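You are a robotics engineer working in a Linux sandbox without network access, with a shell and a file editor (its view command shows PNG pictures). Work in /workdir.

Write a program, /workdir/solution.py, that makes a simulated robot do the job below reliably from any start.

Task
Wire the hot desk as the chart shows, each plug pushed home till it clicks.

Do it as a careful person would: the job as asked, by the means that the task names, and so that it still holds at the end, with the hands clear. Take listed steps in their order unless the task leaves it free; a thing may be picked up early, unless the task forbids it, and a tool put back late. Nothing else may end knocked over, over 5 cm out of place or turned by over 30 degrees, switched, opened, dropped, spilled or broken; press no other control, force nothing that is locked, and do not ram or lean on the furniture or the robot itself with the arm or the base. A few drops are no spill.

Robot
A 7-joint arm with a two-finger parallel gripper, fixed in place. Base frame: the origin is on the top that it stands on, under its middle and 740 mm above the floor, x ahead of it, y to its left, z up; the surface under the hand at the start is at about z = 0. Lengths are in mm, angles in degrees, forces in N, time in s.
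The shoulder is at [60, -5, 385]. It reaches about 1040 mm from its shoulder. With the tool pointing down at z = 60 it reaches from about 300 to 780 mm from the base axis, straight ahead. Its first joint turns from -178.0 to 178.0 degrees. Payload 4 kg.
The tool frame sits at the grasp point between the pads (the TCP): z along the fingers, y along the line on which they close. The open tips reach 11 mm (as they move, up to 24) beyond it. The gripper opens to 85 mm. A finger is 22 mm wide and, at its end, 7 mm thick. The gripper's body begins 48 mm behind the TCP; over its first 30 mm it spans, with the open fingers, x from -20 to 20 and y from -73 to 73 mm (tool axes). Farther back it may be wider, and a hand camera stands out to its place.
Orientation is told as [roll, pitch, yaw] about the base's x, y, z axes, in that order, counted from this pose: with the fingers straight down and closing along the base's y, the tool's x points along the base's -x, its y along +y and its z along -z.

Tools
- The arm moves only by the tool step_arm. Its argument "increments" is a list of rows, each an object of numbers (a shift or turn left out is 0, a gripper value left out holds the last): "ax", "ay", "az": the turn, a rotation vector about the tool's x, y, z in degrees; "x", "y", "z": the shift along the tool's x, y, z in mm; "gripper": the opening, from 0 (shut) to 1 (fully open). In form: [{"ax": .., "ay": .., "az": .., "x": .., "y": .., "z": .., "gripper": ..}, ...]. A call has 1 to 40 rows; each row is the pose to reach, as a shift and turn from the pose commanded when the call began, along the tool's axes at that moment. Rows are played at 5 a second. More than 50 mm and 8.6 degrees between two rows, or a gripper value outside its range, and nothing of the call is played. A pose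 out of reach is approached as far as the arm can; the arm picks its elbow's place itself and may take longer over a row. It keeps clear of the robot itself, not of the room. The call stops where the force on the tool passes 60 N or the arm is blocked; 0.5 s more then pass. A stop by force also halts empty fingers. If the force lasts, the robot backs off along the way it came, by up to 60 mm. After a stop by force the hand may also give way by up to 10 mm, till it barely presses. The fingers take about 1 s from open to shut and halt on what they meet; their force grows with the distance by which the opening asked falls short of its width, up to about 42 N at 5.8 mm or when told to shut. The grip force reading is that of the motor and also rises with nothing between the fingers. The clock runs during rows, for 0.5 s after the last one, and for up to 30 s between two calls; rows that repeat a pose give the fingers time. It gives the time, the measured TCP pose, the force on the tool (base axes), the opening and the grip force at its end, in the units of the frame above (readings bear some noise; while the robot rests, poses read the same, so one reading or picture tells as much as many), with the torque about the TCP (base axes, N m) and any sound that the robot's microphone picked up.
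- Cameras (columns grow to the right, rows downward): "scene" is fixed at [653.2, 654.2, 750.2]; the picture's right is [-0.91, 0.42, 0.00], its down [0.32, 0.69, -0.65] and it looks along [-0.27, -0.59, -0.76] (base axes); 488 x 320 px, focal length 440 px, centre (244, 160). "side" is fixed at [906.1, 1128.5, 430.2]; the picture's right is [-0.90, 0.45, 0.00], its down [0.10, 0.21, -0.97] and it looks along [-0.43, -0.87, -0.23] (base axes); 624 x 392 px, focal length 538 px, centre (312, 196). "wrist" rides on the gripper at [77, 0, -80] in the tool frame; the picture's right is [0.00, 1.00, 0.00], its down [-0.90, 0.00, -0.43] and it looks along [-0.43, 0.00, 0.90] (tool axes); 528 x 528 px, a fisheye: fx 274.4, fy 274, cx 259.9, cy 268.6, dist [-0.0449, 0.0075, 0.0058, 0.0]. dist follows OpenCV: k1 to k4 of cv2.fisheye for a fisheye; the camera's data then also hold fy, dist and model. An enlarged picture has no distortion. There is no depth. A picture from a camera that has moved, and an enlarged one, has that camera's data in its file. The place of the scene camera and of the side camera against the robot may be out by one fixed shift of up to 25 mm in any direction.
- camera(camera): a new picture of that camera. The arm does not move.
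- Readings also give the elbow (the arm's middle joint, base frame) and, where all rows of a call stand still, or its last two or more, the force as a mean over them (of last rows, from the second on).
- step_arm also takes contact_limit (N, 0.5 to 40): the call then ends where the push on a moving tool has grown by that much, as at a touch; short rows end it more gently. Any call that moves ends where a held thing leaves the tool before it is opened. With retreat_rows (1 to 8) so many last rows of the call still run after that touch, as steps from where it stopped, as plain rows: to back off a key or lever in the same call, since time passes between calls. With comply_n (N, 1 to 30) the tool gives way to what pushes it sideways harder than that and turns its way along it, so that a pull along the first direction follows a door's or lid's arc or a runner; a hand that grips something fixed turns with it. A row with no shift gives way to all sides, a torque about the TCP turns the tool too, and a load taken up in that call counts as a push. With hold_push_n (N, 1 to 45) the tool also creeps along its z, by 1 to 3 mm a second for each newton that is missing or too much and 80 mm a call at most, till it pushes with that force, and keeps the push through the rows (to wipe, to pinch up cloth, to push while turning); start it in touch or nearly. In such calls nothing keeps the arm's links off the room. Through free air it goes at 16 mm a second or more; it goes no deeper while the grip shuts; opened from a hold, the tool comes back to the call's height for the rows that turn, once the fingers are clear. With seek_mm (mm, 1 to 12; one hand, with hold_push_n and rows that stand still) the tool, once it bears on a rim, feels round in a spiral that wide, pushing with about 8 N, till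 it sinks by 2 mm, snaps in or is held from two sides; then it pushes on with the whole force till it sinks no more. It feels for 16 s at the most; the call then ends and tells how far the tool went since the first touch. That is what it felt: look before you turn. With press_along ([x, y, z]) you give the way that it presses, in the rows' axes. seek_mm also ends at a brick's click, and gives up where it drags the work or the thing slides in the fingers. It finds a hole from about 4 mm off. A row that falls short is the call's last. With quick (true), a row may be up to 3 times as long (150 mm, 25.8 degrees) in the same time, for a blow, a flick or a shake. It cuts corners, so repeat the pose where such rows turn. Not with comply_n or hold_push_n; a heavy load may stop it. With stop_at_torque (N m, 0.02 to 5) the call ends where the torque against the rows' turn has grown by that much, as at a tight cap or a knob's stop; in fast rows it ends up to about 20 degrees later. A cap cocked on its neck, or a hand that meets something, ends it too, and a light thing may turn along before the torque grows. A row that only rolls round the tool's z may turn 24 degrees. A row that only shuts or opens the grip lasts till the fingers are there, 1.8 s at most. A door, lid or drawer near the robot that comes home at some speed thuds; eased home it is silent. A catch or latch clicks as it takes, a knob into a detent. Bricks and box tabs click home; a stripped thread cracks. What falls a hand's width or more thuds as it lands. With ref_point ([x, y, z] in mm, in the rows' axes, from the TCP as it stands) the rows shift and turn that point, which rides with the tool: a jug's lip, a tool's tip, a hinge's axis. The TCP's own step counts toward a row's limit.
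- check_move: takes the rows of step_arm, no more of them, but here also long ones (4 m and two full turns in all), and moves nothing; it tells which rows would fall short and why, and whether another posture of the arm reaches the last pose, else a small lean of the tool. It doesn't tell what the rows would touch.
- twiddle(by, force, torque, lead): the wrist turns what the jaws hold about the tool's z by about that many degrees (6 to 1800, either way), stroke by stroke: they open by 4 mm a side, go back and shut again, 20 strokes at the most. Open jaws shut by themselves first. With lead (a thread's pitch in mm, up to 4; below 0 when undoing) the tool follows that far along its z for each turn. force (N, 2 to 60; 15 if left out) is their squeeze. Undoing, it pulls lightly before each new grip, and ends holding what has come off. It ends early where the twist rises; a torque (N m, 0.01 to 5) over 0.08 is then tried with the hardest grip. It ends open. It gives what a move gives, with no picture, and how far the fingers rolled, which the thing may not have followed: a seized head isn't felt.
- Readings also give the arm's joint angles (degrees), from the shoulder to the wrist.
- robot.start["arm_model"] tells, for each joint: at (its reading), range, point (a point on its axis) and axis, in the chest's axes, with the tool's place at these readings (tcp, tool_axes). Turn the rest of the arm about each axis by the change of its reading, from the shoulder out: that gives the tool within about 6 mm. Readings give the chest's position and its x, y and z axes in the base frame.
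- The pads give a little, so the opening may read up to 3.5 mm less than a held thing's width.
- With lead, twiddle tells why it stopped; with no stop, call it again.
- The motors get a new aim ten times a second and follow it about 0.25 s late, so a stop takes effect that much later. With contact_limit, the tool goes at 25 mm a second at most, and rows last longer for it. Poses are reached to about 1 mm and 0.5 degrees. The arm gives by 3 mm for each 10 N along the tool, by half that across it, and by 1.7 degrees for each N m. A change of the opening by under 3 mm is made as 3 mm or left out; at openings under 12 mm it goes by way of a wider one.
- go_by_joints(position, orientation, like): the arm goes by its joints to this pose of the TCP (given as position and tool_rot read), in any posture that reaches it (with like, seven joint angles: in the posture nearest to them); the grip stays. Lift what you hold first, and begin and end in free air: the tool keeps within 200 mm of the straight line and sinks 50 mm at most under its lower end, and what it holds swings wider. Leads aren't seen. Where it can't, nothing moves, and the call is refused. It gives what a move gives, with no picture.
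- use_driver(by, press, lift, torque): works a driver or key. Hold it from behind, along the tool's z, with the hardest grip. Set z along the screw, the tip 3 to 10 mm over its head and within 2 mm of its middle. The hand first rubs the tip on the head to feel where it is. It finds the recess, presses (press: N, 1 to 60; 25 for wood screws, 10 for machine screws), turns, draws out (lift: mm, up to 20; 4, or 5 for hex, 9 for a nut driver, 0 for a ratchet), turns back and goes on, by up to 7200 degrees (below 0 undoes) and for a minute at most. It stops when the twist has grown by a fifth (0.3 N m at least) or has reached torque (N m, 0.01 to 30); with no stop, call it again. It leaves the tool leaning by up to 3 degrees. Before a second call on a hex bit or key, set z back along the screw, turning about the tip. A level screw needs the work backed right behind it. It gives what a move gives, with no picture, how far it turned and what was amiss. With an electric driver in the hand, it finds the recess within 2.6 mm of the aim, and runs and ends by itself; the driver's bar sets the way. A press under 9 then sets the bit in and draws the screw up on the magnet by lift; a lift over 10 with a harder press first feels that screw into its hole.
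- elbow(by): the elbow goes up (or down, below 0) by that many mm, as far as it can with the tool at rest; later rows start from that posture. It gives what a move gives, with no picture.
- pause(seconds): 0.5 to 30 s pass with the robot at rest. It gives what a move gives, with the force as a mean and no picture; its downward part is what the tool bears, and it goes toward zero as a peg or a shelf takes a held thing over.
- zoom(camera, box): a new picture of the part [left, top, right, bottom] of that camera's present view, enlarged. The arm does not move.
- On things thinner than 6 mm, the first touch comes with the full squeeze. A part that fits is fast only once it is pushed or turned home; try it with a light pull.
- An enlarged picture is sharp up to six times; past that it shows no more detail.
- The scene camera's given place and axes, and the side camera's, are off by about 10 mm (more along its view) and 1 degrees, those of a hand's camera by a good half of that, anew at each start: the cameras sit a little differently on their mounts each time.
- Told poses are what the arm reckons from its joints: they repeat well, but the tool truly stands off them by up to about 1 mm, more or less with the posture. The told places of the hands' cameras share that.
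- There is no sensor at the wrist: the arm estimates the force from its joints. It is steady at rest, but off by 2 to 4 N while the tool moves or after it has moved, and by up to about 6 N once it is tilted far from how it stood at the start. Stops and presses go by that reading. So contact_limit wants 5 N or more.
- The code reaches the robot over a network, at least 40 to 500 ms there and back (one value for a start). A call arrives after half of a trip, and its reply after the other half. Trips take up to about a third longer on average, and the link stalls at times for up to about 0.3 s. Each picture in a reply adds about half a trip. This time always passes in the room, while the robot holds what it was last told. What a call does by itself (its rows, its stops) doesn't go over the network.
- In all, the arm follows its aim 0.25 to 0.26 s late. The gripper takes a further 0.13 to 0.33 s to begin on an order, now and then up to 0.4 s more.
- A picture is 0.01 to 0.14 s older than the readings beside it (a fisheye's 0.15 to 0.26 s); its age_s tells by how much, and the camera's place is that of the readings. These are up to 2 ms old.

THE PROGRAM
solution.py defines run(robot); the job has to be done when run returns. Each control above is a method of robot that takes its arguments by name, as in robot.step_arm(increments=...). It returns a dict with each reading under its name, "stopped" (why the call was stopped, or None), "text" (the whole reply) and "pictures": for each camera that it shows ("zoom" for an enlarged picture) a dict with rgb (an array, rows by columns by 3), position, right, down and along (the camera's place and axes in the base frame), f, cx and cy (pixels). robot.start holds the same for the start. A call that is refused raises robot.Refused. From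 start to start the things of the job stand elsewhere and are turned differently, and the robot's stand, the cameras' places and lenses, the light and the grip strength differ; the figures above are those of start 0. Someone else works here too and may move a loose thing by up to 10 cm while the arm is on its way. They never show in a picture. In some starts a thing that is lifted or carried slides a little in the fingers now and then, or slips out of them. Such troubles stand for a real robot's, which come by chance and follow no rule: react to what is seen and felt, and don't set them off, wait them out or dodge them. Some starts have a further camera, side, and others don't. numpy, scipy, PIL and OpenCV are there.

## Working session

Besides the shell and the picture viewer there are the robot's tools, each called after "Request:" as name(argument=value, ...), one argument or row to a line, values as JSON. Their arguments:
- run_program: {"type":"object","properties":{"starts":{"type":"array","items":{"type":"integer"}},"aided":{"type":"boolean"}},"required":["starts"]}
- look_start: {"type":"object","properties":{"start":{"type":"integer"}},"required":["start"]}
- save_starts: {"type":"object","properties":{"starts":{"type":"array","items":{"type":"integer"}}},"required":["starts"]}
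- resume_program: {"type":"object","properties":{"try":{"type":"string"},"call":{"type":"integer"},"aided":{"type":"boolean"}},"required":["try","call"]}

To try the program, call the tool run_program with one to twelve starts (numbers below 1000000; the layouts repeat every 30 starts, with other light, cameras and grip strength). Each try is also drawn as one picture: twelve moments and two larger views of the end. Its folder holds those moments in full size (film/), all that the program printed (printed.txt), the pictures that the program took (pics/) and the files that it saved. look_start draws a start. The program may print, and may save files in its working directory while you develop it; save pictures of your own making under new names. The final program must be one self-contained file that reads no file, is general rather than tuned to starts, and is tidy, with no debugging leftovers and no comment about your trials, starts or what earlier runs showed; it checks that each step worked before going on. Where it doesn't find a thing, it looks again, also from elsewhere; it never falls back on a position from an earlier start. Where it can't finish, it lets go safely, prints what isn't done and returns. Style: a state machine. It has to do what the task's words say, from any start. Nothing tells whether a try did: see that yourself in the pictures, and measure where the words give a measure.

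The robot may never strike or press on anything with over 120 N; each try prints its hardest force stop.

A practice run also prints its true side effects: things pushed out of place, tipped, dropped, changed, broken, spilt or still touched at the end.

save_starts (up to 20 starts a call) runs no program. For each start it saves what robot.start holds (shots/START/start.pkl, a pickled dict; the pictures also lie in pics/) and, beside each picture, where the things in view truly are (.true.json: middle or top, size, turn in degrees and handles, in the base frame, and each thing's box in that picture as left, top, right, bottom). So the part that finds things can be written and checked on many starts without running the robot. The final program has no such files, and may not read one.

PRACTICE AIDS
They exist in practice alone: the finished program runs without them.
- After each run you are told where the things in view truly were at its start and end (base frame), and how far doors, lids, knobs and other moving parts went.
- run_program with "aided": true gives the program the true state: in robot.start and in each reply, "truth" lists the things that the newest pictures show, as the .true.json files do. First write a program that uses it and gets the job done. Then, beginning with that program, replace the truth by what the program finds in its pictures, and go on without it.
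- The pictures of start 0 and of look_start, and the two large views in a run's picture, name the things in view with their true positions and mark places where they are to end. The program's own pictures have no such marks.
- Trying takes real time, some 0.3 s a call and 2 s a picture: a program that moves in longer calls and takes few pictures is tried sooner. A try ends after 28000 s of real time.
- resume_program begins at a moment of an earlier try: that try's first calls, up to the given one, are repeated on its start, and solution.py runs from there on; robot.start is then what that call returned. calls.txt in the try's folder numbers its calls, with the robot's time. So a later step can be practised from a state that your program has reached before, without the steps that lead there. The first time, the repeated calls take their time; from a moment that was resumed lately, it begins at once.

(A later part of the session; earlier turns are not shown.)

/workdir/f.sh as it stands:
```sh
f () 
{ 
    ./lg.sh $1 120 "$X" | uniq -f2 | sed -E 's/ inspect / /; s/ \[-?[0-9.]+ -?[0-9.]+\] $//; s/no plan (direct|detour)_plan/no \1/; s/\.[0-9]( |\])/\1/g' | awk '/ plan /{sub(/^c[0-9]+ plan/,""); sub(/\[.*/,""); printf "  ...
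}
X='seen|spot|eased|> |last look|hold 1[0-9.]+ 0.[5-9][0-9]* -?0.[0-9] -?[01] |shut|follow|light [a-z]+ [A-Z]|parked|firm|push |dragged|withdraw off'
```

```bash
cd /workdir; sed -n 278,320p src/g_job.py; cat src/f_desk.py
```

```text
            narrow = upright_face(plug.pose)[1]
            spread = (3, 0.1, 3, 0.3, 3, 0.1) if narrow else (3, 3, 0.1, 0.3, 0.1, 3)
            found, share = fit_plug([view], plug.colour, plug.pose, spread)
        log('  last look', round(share, 2), (inverse(plug.pose) @ found)[:3, 3], turn_vector((inverse(plug.pose) @ found)[:3, :3]))  # DEV
        dump('last', [view], plug.colour, found)  # DEV
        if share < 0.45:
            raise Setback(f"the {plug.colour} plug has moved")
        return found

    def take(self):
        """Bring the fingers round the plug, shut them and lift it."""
        arm, plug, grasp = self.arm, self.plug, self.plan.grasp
        arm.fingers(grasp.opening)
        arm.travel(self.plan.postures[:1])
        arm.follow(self.plan.postures)
        arm.settle(plug.approach(grasp.tool))
        found = shifted(plug.pose, -UP) if plug.kind is CORD else self.last_look()
        tool = shifted(grasp.tool, found[:3, 3] - plug.pose[:3, 3])
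        plug.pose = found
        if not arm.move(tool, contact_limit=10):
            self.desk.bumps.append(plug.pose[:3, 3])
            raise Setback(f"the fingers met something beside the {plug.colour} plug")
        if not plug.socket and 8 < abs(np.degrees(np.arcsin(plug.pose[2, 1]))) < 82: arm.rest(); dump('before', [arm.zoom(plug.pose[:3, 3], 36)], plug.colour, plug.pose)  # DEV
        arm.grip()
        if not plug.socket and 8 < abs(np.degrees(np.arcsin(plug.pose[2, 1]))) < 82: arm.rest(); dump('after', [arm.zoom(plug.pose[:3, 3], 36)], plug.colour, plug.pose); log('  shut', _n[0], arm.opening)  # DEV
        least = 1.5 if plug.kind is CORD else plug.kind.body[2] - 1.5
        if plug.kind is CORD: log('  cord opening', arm.opening, tip_height(arm.pose))  # DEV
        if not least < arm.opening < np.hypot(*plug.kind.body[1:]) + 1:
            log('  opening', arm.opening)  # DEV
            if 3 < arm.opening < 8 and not plug.socket:
                self.draw_cord_aside()
            raise Setback(f"the fingers did not close on the {plug.colour} plug alone")
        hold, self.taken = held_pose(plug.pose, arm.pose), len(arm.sounds)
        if (plug.socket and self.plan.goal and self.plan.goal.socket == plug.socket
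                and self.desk.rise(plug.pose, plug.socket) < plug.kind.nose[0] - 4):
            self.hold, self.end = hold, plug.pose
            self.pressed.add(plug.socket)
            return self.push_home
        if not arm.move(plug.lifted(arm.pose), contact_limit=25):
            if arm.opening > plug.kind.body[2] - 3 and "left the tool" not in str(arm.stopped):
                arm.move(tool, contact_limit=10)
            raise Setback(f"the {plug.colour} plug does not come up")
        self.hold = hold
# ------------------------------------------------------------------ what is known about the desk

# The part of the desk where leads are looked for, in the row's frame.
DESK_ALONG, DESK_ACROSS = np.arange(-150.0, 780), np.arange(-470.0, -26)
LANES = (-110, -150, -190, -240)   # where leads may be laid down


def count_near(T, places):
    return sum(np.linalg.norm(T[:3, 3] - place) < 20 for place in places)


class Plug:
    """A plug that lies on the desk or is in a socket."""

    def __init__(self, colour, T, socket=None, clutter=0.0, kind=None):
        self.colour, self.kind, self.pose = colour, kind or kind_of(colour), T
        self.socket, self.clutter = socket, clutter
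        self.space = ((20.0, 20.0), (20.0, 20.0))

    def approach(self, tool):
        """Where the fingers stand just before they take the plug."""
        return backed(tool, 45, 0) if self.socket else backed(tool, 20, 25)

    def lifted(self, tool):
        return backed(tool, 0, 45) if self.socket else backed(tool, 8, 32)


class Desk:
    """Where the sockets and the plugs are, and the plans that follow from that."""

    def __init__(self, room, row):
        self.room, self.row, self.front = room, row, -row[:3, 1]
        self.sockets = {name: place_in(row, (port.along, 0, port.height))
                        for name, port in PORTS.items()}
        self.home = {}           # the plugs that have clicked in, by socket
        self.standing = {}       # the plugs that stand in sockets without being home, by socket
        self.loose = []          # the plugs last seen lying on the desk
        self.maps = None         # the last survey's likeness maps
        self.tries = []          # the places where the hand has gone for a plug
        self.bumps = []          # the places of the plugs beside which the fingers met something
        self.hoists = dict.fromkeys(CHART, 0)   # how often each lead has been laid out anew
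        self.good_places = {}    # whether a plug laid at a place could be taken to its socket

    def in_row(self, T):
        return inverse(self.row) @ T

    def tries_at(self, T):
        return count_near(T, self.tries)

    def lying(self, colour):
        return [plug for plug in self.loose if plug.colour == colour]

    def clutter_at(self, colour, x, y, heading):
        return clutter_round(self.maps, colour, x - DESK_ALONG[0], y - DESK_ACROSS[0], heading)

    def sort_out(self, spots):
        """Keep the likeliest of the (score, plug) spots as the loose plugs; the lowest score."""
        self.loose, scores = [], []
        for score, plug in sorted(spots, key=lambda spot: -spot[0]):
            same = [other.pose[:3, 3] for other in self.lying(plug.colour)]
            if (score > 0.5 and len(same) < self.missing(plug.colour)
                    and not count_near(plug.pose, same)):
                self.loose.append(plug)
                scores.append(score)
        return min(scores, default=1) * (len(scores) == sum(map(self.missing, CHART)))

    # ---- the sockets

    def seat(self, socket, depth, roll=0):
        """The pose of a plug whose tip is so deep in a socket."""
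        kind = KINDS[PORTS[socket].kind]
        height = kind.body[0] / 2 + kind.nose[0] - depth
        return rolled(frame(self.sockets[socket] + height * UP, -UP, self.front), roll)

    def rise(self, T, socket):
        """How far a plug at this pose is from being fully in."""
        return T[2, 3] - self.sockets[socket][2] - KINDS[PORTS[socket].kind].body[0] / 2

    def fill(self, socket, colour, T):
        seated = shifted(T, -self.rise(T, socket) * UP)
        self.standing.pop(socket, None)
        self.home[socket] = Plug(colour, seated, socket)
        self.room.add(socket, seated, (-14, 13), (-8, 8), (-7, 7))

    def empty(self, socket):
        self.home.pop(socket, None)
        self.standing.pop(socket, None)
        self.room.remove(socket)

    def open_sockets(self, colour):
        return [socket for socket in CHART[colour] if socket not in self.home]

    def missing(self, colour):
        """How many of a lead's plugs are in no socket."""
        standing = sum(plug.colour == colour for plug in self.standing.values())
        return len(self.open_sockets(colour)) - standing

    def anchor(self, colour):
        """Where the lead is held fast, if one of its plugs is home."""
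        filled = [socket for socket in CHART[colour] if socket in self.home]
        return self.sockets[filled[0]] + 40 * UP if filled else None

    def within_reach(self, socket):
        """Whether a plug taken from the desk can go into this socket without a change of grip."""
        return postures(self.seat(socket, 0) @ grip_pose(55, 5), self.room)[1].min() < 0.9

    def awkward_sockets(self, colour):
        """The lead's open sockets that need a change of grip; they are filled first."""
        return [socket for socket in self.open_sockets(colour) if not self.within_reach(socket)]

    def parking_sockets(self, colour):
        """The free sockets in which a plug of this lead could stand while the grip is changed."""
        kind = PORTS[CHART[colour][0]].kind
        return [s for s, port in PORTS.items() if port.kind == kind and self.within_reach(s)
                and s not in self.home and s not in self.standing]

    def wanted(self, colour):
        """For each other lead that needs a change of grip, the sockets that would do for it."""
        return [self.parking_sockets(other) for other in CHART
                if other != colour and self.awkward_sockets(other)]

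    # ---- where a plug may go

    def socket_goal(self, socket, final=True):
        rolls = range(0, 360, 30) if PORTS[socket].kind == "barrel" else (0, 180)
        return Goal([self.seat(socket, -HOVER, roll) for roll in rolls], socket, final)

    def drawback(self, plug, socket):
        """How much speaks against taking a lead's first plug to this socket.

        The lead should not double back, and should draw its other plug along, but not up
        against the devices or onto another lead.
        """
        along = PORTS[socket].along
        outward = along - np.mean([PORTS[end].along for end in CHART[plug.colour]])
        score = float(outward * self.in_row(plug.pose)[0, 0] < 0)
        for other in self.lying(plug.colour):
            if gap(other.pose, plug.pose)[0] > 150:
                x, y, _ = self.in_row(other.pose)[:3, 3]
                span = np.hypot(x - along, y)
                left = min(1, CORD_SPAN / span)
                score += (max(0, 90 + y * left) / 27) ** 2 + max(0, 330 - span) / 300
                score += 12 * max(self.clutter_at(plug.colour, along + part * (x - along), part * y,
                                                  bearing((x - along, y)))
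                                  for part in np.linspace(left, (1 + left) / 2, 3))
        return score

    def goals(self, plug):
        """Where to take a plug, best first: its socket, or one where the grip can be changed."""
        ends, awkward = self.open_sockets(plug.colour), self.awkward_sockets(plug.colour)
        if plug.socket in ends and not awkward:
            ends = [plug.socket]
        elif plug.socket:
            ends = [plug.socket] if plug.socket in awkward else awkward[:1] or ends
        elif awkward:
            free = sorted(self.parking_sockets(plug.colour),
                          key=lambda s: abs(PORTS[s].along - PORTS[awkward[0]].along))
            return [self.socket_goal(socket, final=False) for socket in free]
        else:
            ends.sort(key=lambda s: self.drawback(plug, s))
        return [self.socket_goal(s) for s in ends if [s] not in self.wanted(plug.colour)
                and (s == plug.socket or s not in self.standing)]

    def place(self, x, y, heading):
        return Goal([self.row @ pose((x, y, 6), turn([0, 0, heading]))], None, False)

    def bend(self, plug):
        """By what angle its cord turns a lying plug from pointing away from the lead's socket."""
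        anchor = self.anchor(plug.colour)
        if anchor is None or plug.pose[2, 3] > 20:
            return 0.0
        bend = wrap(bearing(plug.pose[:3, 0]) - bearing(plug.pose[:3, 3] - anchor))
        return 10 * round(np.clip(bend, -60, 60) / 10)

    def places(self, plug, headings):
        """Free places on the desk for a plug, with one of these headings; the nearest first.

        If the lead is held fast, its plug stays put only when the cord is not strained.
        """
        now = bearing(self.in_row(plug.pose)[:3, 0])
        anchor = self.anchor(plug.colour)
        spots = [(*spot, 0) for spot in product(range(40, 600, 40), LANES, headings)]
        if anchor is not None:
            foot, bend = place_in(inverse(self.row), anchor), self.bend(plug)
            spots = [(*(foot + radius * level(way))[:2], way + bend / 2 + forced,
                      (290 - radius) / 60 + abs(forced) / 8)
                     for radius in (230, 260, 290) for way in range(-155, -20, 13)
                     for forced in (0, 25, -25)]
        places = []
        for x, y, heading, strain in spots:
            goal = self.place(x, y, heading)
            distance = gap(goal.poses[0], plug.pose)[0]
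            if distance > 35 and -50 < x < 700:
                places.append((distance / 100 + abs(wrap(heading - now)) / 60 + strain
                               + 20 * self.clutter_at(plug.colour, x, y, heading), goal))
        return [goal for _, goal in sorted(places, key=lambda place: place[0])]

    def is_good_place(self, plug, goal, sway):
        """Whether a plug could be taken to its socket from a place, where it has swayed round."""
        T = rolled(goal.poses[0] @ pose(axes=turn([0, 0, sway])), 90 * upright_face(plug.pose)[1])
        laid = Plug(plug.colour, resting(T, plug.kind))
        key = (plug.colour, *self.home, *self.standing, *laid.pose[:3].ravel().round(1))
        if key not in self.good_places:
            self.good_places[key] = bool(self.direct_plan(laid))
        return self.good_places[key]

    def better_places(self, plug):
        """A few places on the desk from which the plug could be taken to its socket.

        Those come first that will do even if the cord springs back.
        """
        bend, headings = self.bend(plug), []
        spring = 10 if self.anchor(plug.colour) is None else np.copysign(15 + abs(bend) / 2, bend)
        goals = self.places(plug, (0, -30, -60, 180, 210, 240))
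        for sways, count in (((0, spring, -spring), 30), ((0, spring), 30), ((0,), None)):
            for goal in goals[:count]:
                heading = round(bearing(goal.poses[0][:3, 0]))
                if headings.count(heading) < 2 and all(self.is_good_place(plug, goal, sway)
                                                       for sway in sways):
                    headings.append(heading)
                    yield goal

    def lane_ends(self, colour):
        """Places for a plug that leave room for the whole lead behind it; the freest first.

        The plug is laid far from the lead's sockets when the lead is to be begun from there.
        """
        middle = np.mean([PORTS[socket].along for socket in CHART[colour]])

        def drawback(end):
            (x, heading), y = end
            return (sum(self.clutter_at(colour, x - back * level(heading)[0], y, heading)
                        for back in (0, 340, 370)) + abs(y - LANES[1]) / 4000
                    + (self.hoists[colour] % 2) * ((x > 300) == (middle > 300)))

        ends = product(((500, 0), (110, 180), (440, 0), (170, 180)), LANES)
        return [self.place(x, y, heading) for (x, heading), y in sorted(ends, key=drawback)]

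    def ends(self, goal, kind, hold):
        """The poses of a goal that suit a grip, best first."""
        to_tool = inverse(hold)
        if goal.socket:
            return sorted(goal.poses, key=lambda T: (T @ to_tool)[:3, 0] @ -self.front)[:5]
        upright = max((rolled(goal.poses[0], roll) for roll in range(0, 360, 10)),
                      key=lambda T: place_in(T @ to_tool, (20, 0, -100))[2])
        ends = []
        for dip in (0, 25, 50):
            axes = turn(dip * np.cross(UP, upright[:3, 0])) @ upright[:3, :3]
            T = resting(pose(upright[:3, 3], axes), kind)
            fingers = place_in(T @ to_tool, hand_balls(kind.body[1] + RELEASE)[:, :3])[:, 2].min()
            ends.append(shifted(T, (3 - min(fingers - 1, 0)) * UP))
        return ends

    # ---- how to take it there

    def grasps(self, plug, any_way):
        """The best few ways to take a plug, each with the tool's poses down from above the cords."""
        least = 1.5 + 4 * count_near(plug.pose, self.bumps) * (not plug.socket)

        def way_in(grasp):
            before = plug.approach(grasp.tool)
            if self.room.hand_clearance([before, grasp.tool], grasp.opening, False).min() > least:
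                for entry in ways_out(before, CORD_HEIGHT):
                    poses = chain([entry, before])
                    if (self.room.hand_clearance(poses, grasp.opening).min() > 1.5
                            and joint_path(poses + [grasp.tool], self.room)[1] is not None):
                        return poses
            return None

        grasps = (standing_grasps(plug.pose, plug.kind) if plug.socket
                  else lying_grasps(plug.pose, plug.kind, plug.space, any_way))
        return list(islice(((grasp, way) for grasp in grasps if (way := way_in(grasp))), 14))

    def carry_plan(self, plug, hold, goal, lead_in, joints=None):
        """A way for a held plug to a goal: (its end pose, cost, lead-in, postures), or None."""
        opening = np.abs(hold[1, :3]) @ plug.kind.body + RELEASE
        for end in self.ends(goal, plug.kind, hold):
            way = plan_carry(self.room, lead_in, hold, opening, end, self.anchor(plug.colour), joints)
            if way:
                return (end, *way)
        return None

    def make_plan(self, plug, goals, any_way=False):
        """Choose a grasp and a goal for a plug: a Plan, or None."""
        grasps = self.grasps(plug, any_way)
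        for goal in goals if grasps else ():
            options = []
            for grasp, way_in in grasps:
                lead_in = way_in + chain([grasp.tool, plug.lifted(grasp.tool)])
                way = self.carry_plan(plug, held_pose(plug.pose, grasp.tool), goal, lead_in)
                if way:
                    options.append((way[1], Plan(grasp, way[2][:len(way_in)], goal)))
                if len(options) > (3 if plug.socket else 0):
                    break
            if options:
                return min(options, key=lambda option: option[0])[1]
        return None

    def direct_plan(self, plug):
        return self.make_plan(plug, self.goals(plug))

    def detour_plan(self, plug):
        return self.make_plan(plug, self.better_places(plug), any_way=True)

    def aside_plan(self, plug):
        return self.make_plan(plug, self.places(plug, (0, 180))[:20])

    def hoist_plan(self, plug):
        for grasp, way_in in self.grasps(plug, any_way=True):
            lead_in = way_in + chain([grasp.tool, plug.lifted(grasp.tool)])
            path = joint_path(lead_in, self.room)[1]
            if path is not None:
                return Plan(grasp, path[:len(way_in)], None)
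        return None

    def handles(self, colour):
        """The plugs by which a lead could be hoisted; its cord will do if no socket holds it."""
        plugs = [plug for plug in self.home.values() if plug.colour == colour]
        plugs = plugs or [plug for plug in [*self.standing.values(), *self.loose]
                          if plug.colour == colour]
        if self.missing(colour) == 2:
            plugs += self.cord_stretches(colour)[:6]
        return sorted(plugs, key=lambda plug: self.tries_at(plug.pose) + 2 * (plug.kind is CORD))

    def cord_stretches(self, colour):
        """Stretches of a lead's cord that lie on the desk; those most in the open come first."""
        stretches = []
        for score, column, row, heading in spot_cord(self.maps[colour]):
            x, y = DESK_ALONG[column], DESK_ACROSS[row]
            score += min(-y, 120) / 200 - 5 * self.clutter_at(colour, x, y, heading)
            T = self.row @ pose((x, y, CORD.body[2] / 2), turn([0, 0, heading]))
            stretches.append((score, Plug(colour, T, kind=CORD)))
        return [plug for _, plug in sorted(stretches, key=lambda stretch: -stretch[0])]

    def blockers(self, colour):
        """The plugs that fill every socket in which this lead could have its grip changed."""
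        if (not self.awkward_sockets(colour) or self.parking_sockets(colour)
                or any(plug.kind == kind_of(colour) for plug in self.standing.values())):
            return []
        return [plug for socket, plug in self.home.items()
                if plug.kind == kind_of(colour) and self.within_reach(socket)]

    def difficulty(self, plug):
        """A lead that is half in is finished first; the others go from the sockets outwards.

        A lead waits while another could use its sockets for a change of grip.  One that had
        to be laid out anew is begun from its other end.
        """
        colour, ends = plug.colour, self.open_sockets(plug.colour)
        score = 0.7 * self.tries_at(plug.pose)
        if plug.socket:
            return score - 9
        score += 6 * plug.clutter
        if len(ends) == 2:
            score -= np.mean([self.in_row(other.pose)[1, 3] for other in self.lying(colour)]) / 20
            score += 10 * any(set(ends) & set(sockets) for sockets in self.wanted(colour))
            drawback = min(self.drawback(plug, s) for s in self.awkward_sockets(colour)[:1] or ends)
            score += 1 + (3 - drawback if self.hoists[colour] % 2 else drawback)
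        return score

    def drag_way(self, plug):
        """How to drag a lying plug: (postures to above it, tool's pose on it, shift), or None.

        It is drawn away from the devices, or rolled off its narrow side, or drawn to the middle.
        """
        here = plug.pose[:3, 3] * (1, 1, 0)
        if self.in_row(plug.pose)[1, 3] > -90:
            pull = 35 * self.front
        elif upright_face(plug.pose)[1]:
            pull = 25 * level(bearing(plug.pose[:3, 0]) + 90 * (-1) ** len(self.tries))
        else:
            pull = 35 * unit(place_in(self.row, (300, -150, 0)) - here)
        leans = [turn(lean * self.row[:3, 0]) @ -UP for lean in (0, 12, 25)]
        leans += [unit(k * unit(here) - UP) for k in (0.5, 0.9)]
        for out, down, heading in product((-3, 0, 4, 8), leans, (0, 180, 30, -30, 90, -90)):
            across = np.cross(down, level(bearing(self.front) + heading))
            tool = frame(here + out * self.front + 11 * UP, np.cross(across, down), down)
            tool = backed(tool, FINGER_TIP, 0)
            poses = chain([shifted(tool, 130 * UP), shifted(tool, 20 * UP)])
            stroke = chain([tool, shifted(tool, pull)])
            if not plug.socket and self.room.hand_clearance(poses + stroke, 0.0).min() > 2:
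                path = joint_path(poses + stroke, self.room)[1]
                if path is not None:
                    return path[:len(poses)], tool, pull
        return None
```

```bash
cd /workdir; . ./f.sh; f 039_start252 | head -120; ls tries | tail -15; cat lg.sh
```

```text
c59 drift [-1 -0 0] looks 7 n 40 9 miss 0 0 row [635 165 -0] -134.5
c77 black 0 [541 -71 6] 2 -> ('panel POWER', True) 
c136 black 0 [58 -83 6] -173 -> ('dock POWER', True) 
c165 seek 5.3
c166 back 5 [2 -0]
c193 yellow 0 [127 -112 7] -180 -> ('dock DATA', False) 
c230 yellow dock DATA 1 [119 0 51] 50 -> ('panel PHONE', True) 
c243 heard thud step_arm
c245 hold 13 0 2 0 
c246 heard pop go_by_joints
c254 seek 4.4
c255 back 4 [-7 -3]
!! c271 The black plug has come loose from dock POWER.
c294 yellow 0 [387 -95 6] -16 -> ('dock DATA', False) 
c304 stopped step_arm stopped in row 3: the held thing left the tool; the commanded pose is now the measured one [-2.1, 
!! c304 take: the yellow plug does not come up
c312 no direct black [312 -48.] -15
c321 yellow 0 [384 -94 6] -16 -> ('dock DATA', False) 
c342 hold 14 0 1 0 
c356 yellow dock DATA 0 [117 0 52] 40 -> ('phone LINE', True) 
c386 seek 7 [1 1] ok
c392 withdraw stopped stopped in row 3: the force on the tool changed by as much as was asked; the commanded pose now li
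c393 heard pop go_by_joints
!! c408 inspect: no free way for the arm
!! c420 The yellow plug has come loose from phone LINE.
c438 no direct yellow [452 -56.] 142
c454 yellow 0 [453 -61 8] 141 [0 75] [[20.0, 2], [20.0, 2]] -> (None, False) 
c479 hold 13 0 -0 0 
c482 heard pop go_by_joints
c482 stopped go_by_joints the force on the tool passed its limit at 61 N (the readings are from after the stop); the com
!! c482 carry: the arm was held up on its way (the force on the tool passed its limit at 61 N (the readings are from aft
!! c491 The yellow plug has come loose from panel PHONE.
c513 black 0 [391 -116 7] -63
!! c513 inspect: the black plug does not show clearly
c541 black 0 [392 -118 7] -63 [-0 -63] [[20.0, 19], [20.0, 20]] -> ('dock POWER', True) 
c586 no direct yellow [74 -56.] -90
c597 yellow 0 [79 -55 18] -104 [-29 32] [[2.5, 20], [2.5, 20]] -> ('dock DATA', False) 
c619 hold 18 0 0 15 
c627 hold 18 0 0 3 
c631 seek 2.5
c636 hold 14 0 -2 -14 
c648 yellow dock DATA 0 [119 -1 53] 86 -> ('panel PHONE', True) 
c661 stopped step_arm stopped in row 3: the held thing left the tool; the commanded pose is now the measured one [-2.1, 
!! c661 take: the yellow plug does not come up
c662 heard thud step_arm
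c675 yellow dock DATA 0 [118 1 51] 67
!! c675 inspect: the yellow plug does not show clearly
c694 astray yellow
c706 yellow 0 [177 -107 7] -14 [-0 88] [[8.5, 20], [20.0, 20]] -> HOIST 
c745 yellow 0 [285 -117 9] -94 -> (None, False) 
!! c748 take: no free way for the arm
c763 yellow 0 [285 -117 9] -94 -> (None, False) 
!! c766 take: no free way for the arm
c780 white 0 [365 -145 5] -3 -> ('dock USB', True) 
c829 white 0 [-41 -171 5] -118 -> ('light USB', True) 
c845 hold 16 0 1 0 
c883 yellow 0 [84 -102 10] -130 -> (None, False) 
c928 yellow 0 [102 -164 16] -163 -> ('dock DATA', False) 
c945 hold 14 0 1 0 
c970 yellow dock DATA 1 [119 -0 51] 106 -> ('panel PHONE', True) 
c990 hold 13 0 1 0 
c994 seek 3.2
c995 back 3 [-5 -0]
!! c998 insert: something is in the way above panel PHONE
c1039 yellow 0 [365 -120 19] 30 -> ('dock DATA', False) 
c1077 yellow dock DATA 0 [120 -0 55] 64 -> HOIST 
c1118 yellow 0 [339 -82 8] 43 -> ('dock DATA', False) 
c1147 hold 13 0 0 0 
c1163 yellow dock DATA 0 [119 -0 51] 115 -> ('panel PHONE', True) 
!! c1174 take: the fingers met something beside the yellow plug
c1189 yellow dock DATA 0 [119 -0 52] 48 -> ('panel PHONE', True) 
c1201 stopped step_arm stopped in row 2: the force on the tool passed its limit at 60 N (the readings are from after the
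!! c1202 take: the yellow plug does not come up
!! c1214 inspect: the arm was held up on its way (None)
c1226 yellow dock DATA 0 [119 1 51] 48
!! c1226 inspect: the yellow plug does not show clearly
c1245 astray yellow
c1257 yellow 0 [202 -37 15] -179 [-24 19] [[2.5, 2], [2.5, 2]] -> HOIST 
!! c1271 take: the yellow plug has moved
c1292 astray yellow
c1304 yellow 0 [201 -34 12] 179 [-20 0] [[2.5, 2], [20.0, 5]] -> HOIST 
!! c1316 take: the fingers met something beside the yellow plug
c1337 astray yellow ->c1337 no plan hoist_plan yellow 
c1346 drag touch yellow 24 [-2 -0 1]
c1368 astray yellow ->c1368 no plan hoist_plan yellow 
c1368 no direct yellow [190 -38.] -172
c1368 no detour yellow [190 -38.] -172
c1381 drag touch yellow 14 [-3 -0 2.]
c1403 astray yellow ->c1403 no plan hoist_plan yellow 
c1403 no direct yellow [192 -36.] -172
c1403 no detour yellow [192 -36.] -172
c1412 drag touch yellow 16 [-0 -1 2]
c1434 astray yellow ->c1434 no plan hoist_plan yellow 
c1434 no direct yellow [218 -46.] -38
c1434 no detour yellow [218 -46.] -38
c1440 drag touch yellow 8 [-3 -1 3]
c1472 yellow 0 [198 -72 7] -139 [-0 0] [[2.5, 2], [20.0, 20]] -> HOIST 
!! c1482 take: the fingers met something beside the yellow plug
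c1502 astray yellow
c1513 yellow 0 [195 -68 7] -143 [-0 -1] [[2.5, 2], [20.0, 20]] -> HOIST 
c1526 stopped step_arm stopped in row 5: the force on the tool passed its limit at 68 N (the readings are from after the
c1526 opening 10.4
!! c1526 take: the fingers did not close on the yellow plug alone ->c1547 no plan hoist_plan yellow  ->c1547 no plan hoist_plan yellow  ->c1547 no plan hoist_plan yellow 
c1547 no direct yellow [174 -46.] -172
c1547 no direct yellow [222 -38.] 15
c1547 no detour yellow [174 -46.] -172
c1547 no detour yellow [222 -38.] 15
c1557 drag touch yellow 16 [-2 -0 2]
c1594 yellow 0 [174 -45 7] -175 [0 2] [[2.5, 2], [2.5, 16]]
c1607 drag touch yellow 15 [-2 -2 0]
c1629 astray yellow ->c1629 no plan hoist_plan yellow 
c1635 yellow 0 [212 -29 2] 157
!! c1635 inspect: the yellow plug cannot be taken as it lies
c1655 astray yellow ->c1655 no plan hoist_plan yellow 
c1655 no direct blue [460 -238.] -8
c1665 blue 0 [455 -238 6] -3 -> (None, False) 
c1699 astray yellow
c1704 yellow 0 [205 -45 2] 180
c1713 drag touch yellow 7 [-1 -1 3.]
#!/bin/bash
grep -v -E 'spot|\] >|\] cal|\] row|last look' /workdir/runs/$1/log.txt | grep -v -E "${3:-XXX}" | sed -E 's/^\[[0-9]+ (c[0-9]+)\] +/\1 /; s/:? it sank and bears again.*/ ok/; s/  +/ /g; s/\[ /[/g; s/ \]/]/g; s/\[\[20.0, 20.0\], \[20.0, 20.0\]\]//; s/([0-9]\.[0-9])[0-9]+/\1/g; s/\. / /g; s/ None$//; s/ tilt.*//' | cut -c1-${2:-130}ls: cannot access 'tries': No such file or directory
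```

```bash
cd /workdir; ls runs/039_start252 | head -30; ls runs/039_start252/film; cat dn.py show.py; cat src/dev_log.py
```

```text
calls.txt
d001_inspect.pkl
d002_last.pkl
d003_hold.pkl
d004_hold.pkl
d005_inspect.pkl
d006_last.pkl
d007_hold.pkl
d008_hold.pkl
d009_inspect.pkl
d010_last.pkl
d011_hold.pkl
d012_hold.pkl
d013_inspect.pkl
d014_last.pkl
d015_hold.pkl
d016_hold.pkl
d017_seen.pkl
d018_seen.pkl
d019_seen.pkl
d020_inspect.pkl
d021_last.pkl
d022_inspect.pkl
d023_last.pkl
d024_hold.pkl
d025_hold.pkl
d026_inspect.pkl
d027_last.pkl
d028_hold.pkl
d029_hold.pkl
00_0s.png
01_73s.png
02_206s.png
03_404s.png
04_791s.png
05_1089s.png
06_1657s.png
07_2264s.png
08_2782s.png
09_3252s.png
10_4004s.png
11_4675s.png
import sys,re,glob
# dn.py RUN call... : dump files of the log lines with these call numbers
r='runs/'+sys.argv[1]; fs=sorted(glob.glob(r+'/d[0-9]*.pkl')); n=0; out=[]
for line in open(r+'/log.txt'):
    m=re.search(r'c(\d+)\]   (inspect|last look|hold|seen|shut) ',line)
    if m:
        k=2 if m[2]=='shut' else 1
        if m[1] in sys.argv[2:]: out+=fs[n:n+k]
        n+=k
print(*out)
from lib import *
ims=[]
for f in sys.argv[3:]:
    tag,vs,c,poses=pickle.load(open(f,'rb'))
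    for d in vs:
        im=draw(mkview(d),poses[0],c,int(sys.argv[2])); cv2.putText(im,f[-26:-4],(2,12),0,.45,(255,0,0)); ims.append(im)
sheet(ims,int(sys.argv[1]),'v/c.png')


import pickle, time
np.set_printoptions(precision=2, suppress=True, linewidth=200)
_n = [0]
def dump(tag, views, colour, *poses):
    _n[0] += 1
    pickle.dump((tag, [v.__dict__ for v in views], colour, poses), open(f'd{_n[0]:03d}_{tag}.pkl', 'wb'))
_out = open('log.txt', 'w')
_calls = [0]
def log(*a):
    print(f'[{time.process_time():.0f} c{_calls[0]}]', *a, file=_out, flush=True)
_print = print
def print(*a, **k):
    if 'file' in k: return _print(*a, **k)
    _print(*a, **k); _print(f'!! c{_calls[0]}', *a, file=_out, flush=True)
_truth = [[]]
class Spy:
    def __init__(s, robot): s._r = robot; s.start = robot.start; s.Refused = robot.Refused
    def __getattr__(s, name):
        def call(**k):
            _calls[0] += 1
            r = getattr(s._r, name)(**k)
            if name == 'zoom': _truth[0] = r.get('truth') or []
            if r.get('heard') and 'snap' not in str(r['heard']): log('   heard', r['heard'], name)
            if r.get('stopped') and (name != 'step_arm' or not ('contact_limit' in k or 'seek_mm' in k) or 'passed its limit' in str(r['stopped']) or 'left the tool' in str(r['stopped'])): log('   stopped', name, str(r['stopped'])[:110], r.get('force'))
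            return r
        return call
def true_hold(T, colour):
    k = kind_of(colour); c = place_in(T, ((k.nose[0] - 10) / 2, 0, 0))
    ts = [t for t in _truth[0] if t['name'] == colour + ' plug']
    if not ts: return ''
    t = min(ts, key=lambda t: np.linalg.norm(c - t['centre']))
    return f"TRUE {((np.array(t['centre']) - c) @ T[:3, :3]).round(1)} tilt {t['tilt']} exp {np.degrees(np.arccos(-T[2, 0])):.0f}"
import traceback
def trace(e):
    if not isinstance(e, Setback): log(''.join(traceback.format_exception(e))[-900:])
def plain(p): return dict(p.__dict__, kind=None)
def snapshot(job, state):
    log('>', state.__name__)
    if state.__name__ in ('survey', 'verify') and job.desk:
        d = job.desk
        arm = {k: v for k, v in job.arm.__dict__.items() if k not in ('robot', 'room', 'wide')}
        pickle.dump((state.__name__, job.row, job.picks, job.heeded, d.tries, [plain(p) for p in d.home.values()], [plain(p) for p in d.standing.values()], arm, job.arm.wide.__dict__), open(f's{_calls[0]}.pkl', 'wb'))
RESUME = None
def tweak(job): pass
def run(robot):
    if not RESUME:
        return Job(Spy(robot)).run()
    name, row, picks, heeded, tries, home, standing, a, wide = pickle.load(open(RESUME, 'rb'))
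    _calls[0] = int(RESUME.split('/s')[-1][:-4])
    spy = Spy(robot)
    w = View.__new__(View); w.__dict__.update(wide)
    class Stub: start = {'pictures': {'wrist': dict(rgb=w.rgb, right=[1, 0, 0], down=[0, 1, 0], along=[0, 0, 1], position=[0, 0, 0], f=1, cx=0, cy=0)}, 'position': [0, 0, 0], 'tool_rot': [0, 0, 0], 'joint angles': [0] * 7, 'gripper_width': 0, 'force': [0, 0, 0], 'stopped': None}
    job = Job(Stub); job.arm.__dict__.update(a); job.arm.wide = w; job.arm.robot = spy
    job.row, job.picks, job.heeded = row, picks, heeded
    job.room.furnish(row); job.desk = Desk(job.room, row); job.desk.tries = tries
    for p in home: job.desk.fill(p['socket'], p['colour'], p['pose'])
    for p in standing: job.desk.standing[p['socket']] = Plug(p['colour'], p['pose'], p['socket'])
    job.find_devices = getattr(job, name)
    tweak(job)
    job.run()
```

```bash
cd /workdir; cat src/b_arm.py
```

```text
# ------------------------------------------------------------------ what must not be touched

FINGER_TIP = 24.0     # how far the nearly shut fingers reach beyond the TCP
FINGER_HALF = 11.0    # half of a finger's width
FULL_OPENING = 85.0
CORD_HEIGHT = 150.0   # the hand travels above the cords that trail over the desk
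ARCH_HEIGHT = 260.0   # and above the arches that they make over the sockets


def tip_height(tools):
    return tools[..., 2, 3] + FINGER_TIP * tools[..., 2, 2]


def backed(tool, back, up):
    return shifted(tool, up * UP - back * tool[:3, 2])


def ways_out(tool, height):
    """Poses with the finger tips at a height that lie above or behind a pose of the tool."""
    rise = max(0.0, height - tip_height(tool))
    upright = pose(tool[:3, 3], tool[:3, :3] @ turn(40 * np.cross(UP, -tool[2, :3])))
    backs = [backed(tool, share * rise, 0) for share in (0.4, 1.0, 0.0, 1.5)] + [upright]
    return [backed(T, 0, max(0.0, height - tip_height(T))) for T in backs]


def hand_balls(opening):
    """Balls (x, y, z, radius) in the tool frame that outline the hand."""
    pad = opening / 2
    finger = [(11, pad, 24), (11, pad + 7, 24), (11, pad + 7, 5), (7, pad + 14, 16),
              (7, pad + 14, 2), (11, pad + 14, -13), (13, pad + 22, -17), (13, pad + 30, -19),
              (20, 25, -48), (20, 42, -85), (14, 67, -68)]
    links = [(13, pad + 33, -25), (14, pad / 2 + 48, -45), (14, 67, -68)]
    finger += [p for a, b in zip(links, links[1:]) for p in np.linspace(a, b, 4)[:3]]
    balls = [(i * x, j * y, z, 0) for x, y, z in finger for i in (-1, 1) for j in (-1, 1)]
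    camera = [(66, -90), (90, -77), (102, -102), (79, -116)]
    balls += [(x, y, z, 0) for x, z in camera for y in (-15, 15)]
    balls += [(-54, y, z, 0) for y in (-22, 0, 22) for z in (-78, -122)]
    balls += [(68, y, -148, 16) for y in (-33, 0, 33)]
    balls += [(0, 0, z, 40) for z in (-120, -150, -185)]
    balls += [(0, 0, z, 47) for z in (-225, -265, -310)]
    return np.array(balls, float)


def body_height(tool):
    """How high the hand is over the desk, its fingers aside."""
    balls = hand_balls(30.0)
    balls = balls[balls[:, 2] < -40]
    return (place_in(tool, balls[:, :3])[:, 2] - balls[:, 3]).min()


class Room:
    """Boxes around the robot's stand, and later around what stands on the desk."""

    def __init__(self):
        self.boxes, self.row = {}, None
        base = np.eye(4)
        self.add("stand", base, (-75, 133), (-126, 214), (67, 102))
        for angle in (0, 30, 60):
            self.add(f"stand's foot {angle}", pose(axes=turn([0, 0, angle])),
                     (-88, 88), (-88, 88), (0, 67))
        self.add("arm's column", base, (8, 112), (-55, 55), (100, 430))
        self.add("stand's pole", base, (-85, -10), (122, 198), (100, 1500))

    def add(self, name, T, *spans):
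        spans = np.array(spans, float)
        self.boxes[name] = (T[:3, :3], place_in(T, spans.mean(axis=1)), np.ptp(spans, axis=1) / 2)
        self.axes, self.middles, self.halves = map(np.array, zip(*self.boxes.values()))

    def remove(self, name):
        self.boxes.pop(name, None)
        self.axes, self.middles, self.halves = map(np.array, zip(*self.boxes.values()))

    def furnish(self, row):
        """The row's frame has x along the sockets and y towards the back of the desk."""
        self.row = row
        self.add("light", row, (-24, 25), (-30, 66), (0, 25))
        for angle in (0, 45, 90, 135):
            self.add(f"light's dome {angle}", row @ pose((0, 45, 0), turn([0, 0, angle])),
                     (-18, 18), (-7.5, 7.5), (0, 70))
        self.add("dock", row, (52, 188), (-30, 54), (0, 33))
        self.add("panel", row, (217, 433), (-30, 48), (0, 41))
        self.add("panel's lid", row, (219, 431), (42, 55), (0, 64))
        self.add("top of the lid", row, (219, 431), (48, 58), (0, 86))
        self.add("phone", row, (463, 601), (-30, 120), (0, 31))
        self.add("phone's keys", row, (470, 545), (30, 120), (0, 38))
        self.add("handset", row, (545, 595), (-28, 125), (0, 68))
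        for step in range(4):
            self.add(f"chart {step}", row, (-60, 620), (80 + 22 * step, 380), (0, 73 * (step + 1)))
        self.add("low things beside", row, (-400, -108), (-240, 380), (0, 25))
        self.add("plates beside", row, (-300, -93), (-69, 120), (0, 18))
        self.add("tall things beside", row, (-600, -130), (40, 380), (0, 300))
        self.add("back wall", row, (-1000, 1200), (340, 600), (0, 2000))
        self.add("side wall", row, (890, 1200), (-1000, 600), (0, 2000))

    def cord_heights(self, poses):
        """How high cords may reach under the hand at each of the poses."""
        if self.row is None:
            return np.full(len(poses), CORD_HEIGHT)
        x, y, _ = place_in(inverse(self.row), poses[:, :3, 3]).T
        return np.where((y > -60) & (x > -60) & (x < 570), ARCH_HEIGHT, CORD_HEIGHT)

    def distance(self, points):
        """Signed distance from each point to the nearest box."""
        local = np.einsum("...bi,bij->...bj", points[..., None, :] - self.middles, self.axes)
        beyond = np.abs(local) - self.halves
        outside = np.linalg.norm(np.maximum(beyond, 0), axis=-1)
        return (outside + np.minimum(beyond.max(axis=-1), 0)).min(axis=-1)

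    def blocks(self, target, eye):
        """Whether a box stands in the line of sight."""
        return self.distance(np.linspace(target + 30 * unit(eye - target), eye, 20)).min() < 0

    def hidden(self, eye, plane, xs, ys):
        """Which points of a lattice lie in or behind a box, as seen from the eye."""
        mask = np.zeros((len(ys), len(xs)), np.uint8)
        signs = np.array(list(product((-1, 1), repeat=3)))
        eye = place_in(inverse(plane), eye)
        for axes, middle, half in self.boxes.values():
            corners = place_in(inverse(plane), middle + (signs * half) @ axes.T)
            if corners[:, 2].max() > 0:
                heights = np.clip(corners[:, 2:], 0, 0.9 * eye[2])
                shadow = eye[:2] + (corners[:, :2] - eye[:2]) * eye[2] / (eye[2] - heights)
                shadow = (shadow - [xs[0], ys[0]]) / (xs[1] - xs[0])
                cv2.fillConvexPoly(mask, cv2.convexHull(shadow.astype(np.int32)), 1)
        return mask > 0

    def hand_clearance(self, poses, opening, desk=True):
        """Least free space around the hand at each of the poses."""
        poses = np.asarray(poses)
        balls = hand_balls(opening)
        points = balls[:, :3] @ poses[..., :3, :3].swapaxes(-1, -2) + poses[..., None, :3, 3]
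        free = self.distance(points)
        height = points[..., 2] + (0 if desk else 100 * (balls[:, 2] > 0))
        return (np.minimum(free, height) - balls[:, 3]).min(axis=-1)

    def arm_clearance(self, elbows, wrists):
        balls = np.stack([0.4 * SHOULDER + 0.6 * elbows, elbows, 0.67 * elbows + 0.33 * wrists,
                          0.33 * elbows + 0.67 * wrists], axis=-2)
        return (self.distance(balls) - [52, 68, 52, 48]).min(axis=-1)


# ------------------------------------------------------------------ postures of the arm

SHOULDER = np.array([60.0, 0.0, 385.0])
UPPER_ARM, FOREARM, HAND = 420.8, 314.4, 309.5
JOINT_LOW = np.array([-150.0, 3, -170, 18, -170, -110, -170])
JOINT_HIGH = np.array([150.0, 120, 170, 141, 170, 110, 170])
SWIVELS = np.radians(np.arange(-80.0, 81.0, 5.0))
WRIST_TO_TOOL = np.diag([-1.0, -1.0, 1.0])
# Changes to the posture halfway along a move that may take the hand round an obstacle.
LIFTS = [(0, -lift, 0, -lift / 2, 0, 0, 0) for lift in (0, 15, 35)]
SWERVES = [(swing, -lift, 0, -lift / 2, 0, nod, 0)
           for swing, lift, nod in product((0, -25, 25), (0, 20), (0, -40, 40))]


def about(axis, angles):
    """Rotation matrices about the y (1) or z (2) axis; the angles are in radians."""
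    i, j = (axis + 1) % 3, (axis + 2) % 3
    M = np.zeros(np.shape(angles) + (3, 3))
    M[..., axis, axis] = 1
    M[..., i, i] = M[..., j, j] = np.cos(angles)
    M[..., j, i] = np.sin(angles)
    M[..., i, j] = -M[..., j, i]
    return M


def forward(joints):
    """Tool poses, elbows and wrists for rows of joint angles."""
    q = np.radians(joints).T
    M = about(2, q[0]) @ about(1, q[1])
    elbows = SHOULDER + UPPER_ARM * M[..., 2]
    M = M @ about(2, -q[2]) @ about(1, q[3])
    wrists = elbows + FOREARM * M[..., 2]
    M = M @ about(2, -q[4]) @ about(1, q[5]) @ about(2, -q[6]) @ WRIST_TO_TOOL
    poses = np.tile(np.eye(4), (len(joints), 1, 1))
    poses[:, :3, :3], poses[:, :3, 3] = M, wrists + HAND * M[..., 2]
    return poses, elbows, wrists


def postures(T, room):
    """Joint angles that reach a pose, with a cost for each; it is infinite if they won't do."""
    wrist = T[:3, 3] - HAND * T[:3, 2] - SHOULDER
    reach = np.linalg.norm(wrist)
    if not 200 < reach < UPPER_ARM + FOREARM:
        return np.zeros((2 * len(SWIVELS), 7)), np.full(2 * len(SWIVELS), np.inf)
    line = wrist / reach
    above = unit(UP - line * line[2])
    foot = (UPPER_ARM ** 2 + reach ** 2 - FOREARM ** 2) / (2 * reach)
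    out = np.outer(np.cos(SWIVELS), above) + np.outer(np.sin(SWIVELS), np.cross(above, line))
    elbows = foot * line + np.sqrt(UPPER_ARM ** 2 - foot ** 2) * out
    q1, q2 = np.arctan2(elbows[:, 1], elbows[:, 0]), np.arccos(elbows[:, 2] / UPPER_ARM)
    M = about(2, q1) @ about(1, q2)
    fore = np.einsum("nji,nj->ni", M, unit(wrist - elbows))
    q3, q4 = -np.arctan2(fore[:, 1], fore[:, 0]), np.arccos(fore[:, 2])
    W = (M @ about(2, -q3) @ about(1, q4)).transpose(0, 2, 1) @ T[:3, :3] @ WRIST_TO_TOOL
    q5, q7 = -np.arctan2(W[:, 1, 2], W[:, 0, 2]), -np.arctan2(W[:, 2, 1], -W[:, 2, 0])
    q6 = np.arccos(np.clip(W[:, 2, 2], -1, 1))
    q = np.degrees(np.column_stack([q1, q2, q3, q4, q5, q6, q7]))
    q = np.vstack([q, wrap(q * [1, 1, 1, 1, 1, -1, 1] + [0, 0, 0, 0, 180, 0, 180])])
    margin = np.minimum(q - JOINT_LOW, JOINT_HIGH - q)
    free = np.tile(room.arm_clearance(elbows + SHOULDER, wrist + SHOULDER), 2)
    cost = (np.clip(1 - margin / [15, 15, 15, 8, 20, 12, 20], 0, 1) ** 2).sum(axis=1)
    cost += np.clip(1 - free / 100, 0, 1) ** 2 + 0.3 * np.tile(SWIVELS, 2) ** 2
    cost[(margin.min(axis=1) < 0) | (free < 20)] = np.inf
    return q, cost


def joint_path(poses, room, start=None):
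    """The cheapest continuous run of postures through the poses: (cost, joints)."""
    limit = np.array([22, 14, 22, 16, 45, 18, 45])
    q, total = postures(poses[0], room)
    if start is not None:
        change = np.abs(q - start) / limit
        total = np.where(change.max(axis=1) < 1, total + (change ** 2).sum(axis=1), np.inf)
    stages, parents = [q], []
    for T in poses[1:]:
        if not np.isfinite(total).any():
            break
        q, cost = postures(T, room)
        change = np.abs(q[:, None] - stages[-1][None]) / limit
        steps = np.where(change.max(axis=2) < 1, (change ** 2).sum(axis=2), np.inf) + total
        parents.append(steps.argmin(axis=1))
        total = steps.min(axis=1) + cost
        stages.append(q)
    index = total.argmin()
    if not np.isfinite(total[index]):
        return np.inf, None
    cost, joints = total[index], [stages[-1][index]]
    for q, parent in zip(stages[-2::-1], parents[::-1]):
        index = parent[index]
        joints.append(q[index])
    return cost, np.array(joints[::-1])


def joint_line(a, b, step=6.0):
    return np.linspace(a, b, 2 + int(np.abs(b - a).max() / step))


# ------------------------------------------------------------------ the arm

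class Arm:
    """Moves the arm, takes the hand camera's pictures and keeps the latest readings."""

    def __init__(self, robot):
        self.robot = robot
        self.room = Room()
        self.sounds = []
        self.trail = []                # the postures that the arm has gone through
        self.note(robot.start)
        self.wide = View(robot.start["pictures"]["wrist"])
        self.mount = inverse(self.pose) @ self.wide.told
        self.mount_error = np.eye(4)   # of the camera's told pose, in the tool's frame
        self.drift = np.zeros(3)       # of the camera's told place, in the base frame

    def note(self, reply):
        self.pose = pose_of(reply)
        self.joints = np.array(reply["joint angles"], float)
        self.opening = reply["gripper_width"]
        self.force = np.array(reply.get("mean force", reply["force"]), float)
        self.stopped = reply["stopped"]
        if reply.get("heard"):
            self.sounds.append(str(reply["heard"]))
        return reply

    def heard(self, sound, since):
        return any(sound in entry for entry in self.sounds[since:])

    def play(self, poses, openings=(), **options):
        """One call of step_arm through these poses, reckoned from the measured pose."""
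        rows = []
        for T in poses:
            step = inverse(self.pose) @ T
            values = [*step[:3, 3], *turn_vector(step[:3, :3])]
            rows.append(dict(zip(("x", "y", "z", "ax", "ay", "az"), map(float, values))))
        for row, opening in zip(rows, openings):
            row["gripper"] = float(opening / FULL_OPENING)
        return self.note(self.robot.step_arm(increments=rows, **options))

    def move(self, T, mm=20.0, **options):
        """Go straight to a pose near by.  Tells whether the hand got there."""
        poses = between(self.pose, T, mm, 6.0)
        for first in range(0, len(poses), 38):
            part = poses[first:first + 38]
            self.play(part + part[-1:], **options)
            if self.stopped:
                return False
        distance, angle = gap(self.pose, T)
        return distance < 4 and angle < 2.5

    def settle(self, T):
        """Take out the small error that a move leaves."""
        for _ in range(3):
            distance, angle = gap(self.pose, T)
            if distance < 0.4 and angle < 0.3:
                return
            if not self.move(T):
                raise Setback("the hand does not reach its pose")

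    def fingers(self, opening):
        self.play([self.pose] * 5, [opening] * 5)

    def grip(self):
        """Shut the fingers gently, step by step."""
        openings = [*np.arange(self.opening - 3.5, 12.4, -3.5), 0, 0, 0, 0]
        self.play([self.pose] * len(openings), openings)

    def go(self, joints):
        """One straight move of the joints."""
        T = forward(joints[None])[0][0]
        angles = Rotation.from_matrix(T[:3, :3] @ TOOL_DOWN).as_euler("xyz", degrees=True)
        try:
            self.note(self.robot.go_by_joints(position=T[:3, 3].tolist(),
                                              orientation=angles.tolist(), like=joints.tolist()))
        except self.robot.Refused:
            self.move(T, contact_limit=25)
        if self.stopped or gap(self.pose, T)[0] > 12:
            raise Setback(f"the arm was held up on its way ({self.stopped})")

    def follow(self, joints):
        """Go through a run of postures, in as few straight joint moves as keep to it."""
        joints = np.vstack([self.joints, joints])
        here = 0
        while here < len(joints) - 1:
            there = here + 1
            while there + 1 < len(joints) and self.keeps_to(joints[here:there + 2]):
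                there += 1
            self.go(joints[there])
            self.trail.append(joints[there])
            here = there

    def is_low(self):
        return tip_height(self.pose) < CORD_HEIGHT - 15

    def retreat(self):
        """Go back the way that the arm came, until the fingers are above the cords."""
        while self.trail and self.is_low():
            self.go(self.trail.pop())

    @staticmethod
    def keeps_to(joints):
        if np.abs(joints[-1] - joints[0]).max() > 70:
            return False
        way = np.r_[0, np.cumsum(np.linalg.norm(np.diff(joints, axis=0), axis=1))]
        straight = joints[0] + np.outer(way / max(way[-1], 1e-6), joints[-1] - joints[0])
        planned, taken = forward(joints)[0], forward(straight)[0]
        probes = np.array([[0, 0, FINGER_TIP, 1], [90, 0, -90, 1], [0, 0, -HAND, 1]]).T
        sag = min(taken[0, 2, 3], taken[-1, 2, 3]) - taken[:, 2, 3].min()
        return np.linalg.norm((planned - taken) @ probes, axis=1).max() < 14 and sag < 35

    def is_free(self, joints, over_cords):
        """Whether the hand can cross the desk through these postures."""
        poses, elbows, wrists = forward(joints)
        free = self.room.hand_clearance(poses, 40.0)
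        tips = tip_height(poses)
        arm_free = self.room.arm_clearance(elbows, wrists)
        ends = np.minimum(np.arange(len(joints)), np.arange(len(joints))[::-1])
        least = self.room.cord_heights(poses) if over_cords else min(*tips[[0, -1]], CORD_HEIGHT)
        return (np.all(free > np.minimum(min(free[0], free[-1]) - 2 + 4 * ends, 30))
                and np.all(tips > least - 15) and arm_free.min() > min(arm_free[0] - 3, 15))

    def raised(self, joints, height):
        """Postures that lift the finger tips from a posture to a height, or None."""
        T = forward(joints[None])[0][0]
        if tip_height(T) > height - 5:
            return joints[None]
        for out in ways_out(T, height):
            poses = chain([T, out])
            free = self.room.hand_clearance(poses, 30.0)
            path = joint_path(poses, self.room, joints)[1]
            if path is not None and free.min() > min(free[0] - 2, 15):
                return path
        return None

    def route(self, goal, over_cords, bends):
        """Postures that take the hand to a posture, or None; the way may bend in its middle."""
        heights = (CORD_HEIGHT, ARCH_HEIGHT, 330, 420) if over_cords else (230, CORD_HEIGHT, 80, 0)
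        for height in heights:
            out, back = self.raised(self.joints, height), self.raised(goal, height)
            if out is None or back is None:
                continue
            for bend in bends:
                middle = np.clip((out[-1] + back[-1]) / 2 + bend, JOINT_LOW, JOINT_HIGH)
                across = np.vstack([joint_line(out[-1], middle), joint_line(middle, back[-1])])
                if self.is_free(across, over_cords):
                    return np.vstack([out, across, back[::-1], goal])
        return None

    def travel(self, goals):
        """Take the hand to the first of these postures that it can get to."""
        for bends, over_cords, goal in product((LIFTS, SWERVES), (True, False), goals):
            joints = self.route(goal, over_cords, bends)
            if joints is not None:
                return self.follow(joints)
        if not (len(goals) and self.trail and self.is_low()):
            raise NoWay("no free way for the arm")
        self.retreat()
        return self.travel(goals)

    def visit(self, choices, near=None):
        """Take the hand to one of many poses, in a posture close to the joint angles near.

        The poses come in lists, the best list first.
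        """
        near = self.joints if near is None else near
        options = []
        for rank, poses in enumerate(choices):
            for T in poses if len(options) <= 12 else ():
                q, cost = postures(T, self.room)
                if np.isfinite(cost).any() and self.room.hand_clearance(T, 40.0) > 25:
                    cost = cost + np.linalg.norm(q - near, axis=1) / 120 + 0.7 * rank
                    options += [(cost[i], q[i]) for i in np.argsort(cost)[:2] if cost[i] < np.inf]
        self.travel([q for _, q in sorted(options, key=lambda option: option[0])[:10]])

    def hover(self, place, near=None):
        """Take the fingers to a place high over the desk, pointing whichever way suits."""
        ways = [-UP] + [unit(k * level(a) - UP) for k in (0.8, 3) for a in range(0, 360, 60)]
        self.visit([[frame(place, np.cross(level(a), way), way)
                     for way in ways for a in range(0, 360, 45)]], near)

    def aim(self, target, outwards, distance, above_axis, headings=range(0, 360, 20), near=None):
        """Put the camera at a distance from a target, which shows so many degrees over its axis.

        The outward directions come in order of preference.  Headings are the allowed bearings
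        of the picture's top.
        """
        to_tool = pose(axes=turn([-above_axis, 0, 0])) @ inverse(self.mount)
        self.visit([[frame(target + distance * out, np.cross(level(top), out), -out) @ to_tool
                     for top in headings if not self.room.blocks(target, target + distance * out)]
                    for out in unit(outwards)], near)
        self.rest()

    def try_aim(self, *look):
        """Aim the camera if there is a way to; tells whether there was."""
        try:
            self.aim(*look)
        except NoWay:
            return False
        return True

    def rest(self):
        self.note(self.robot.pause(seconds=0.6))

    def correction(self):
        """Takes the camera's told pose to its true one, with the hand where it is now."""
        return self.pose @ self.mount_error @ inverse(shifted(self.pose, self.drift))

    def zoom(self, target, radius):
        """An enlarged picture of what lies within a radius of a target."""
        self.wide.pose = self.pose @ self.mount_error @ self.mount
        size = np.array(self.wide.rgb.shape[1::-1])
        angle = np.arctan2(radius, np.linalg.norm(target - self.wide.eye))
        half = np.clip(self.wide.focal[0] * angle, size[0] / 12, size[0] / 3)
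        middle = np.clip(self.wide.pixels(target), half + 1, size - half - 1)
        reply = self.robot.zoom(camera="wrist", box=[*map(float, middle - half),
                                                     *map(float, middle + half)])
        view = View(reply["pictures"]["zoom"], self.correction())
        view.hand = self.pose
        return view
```

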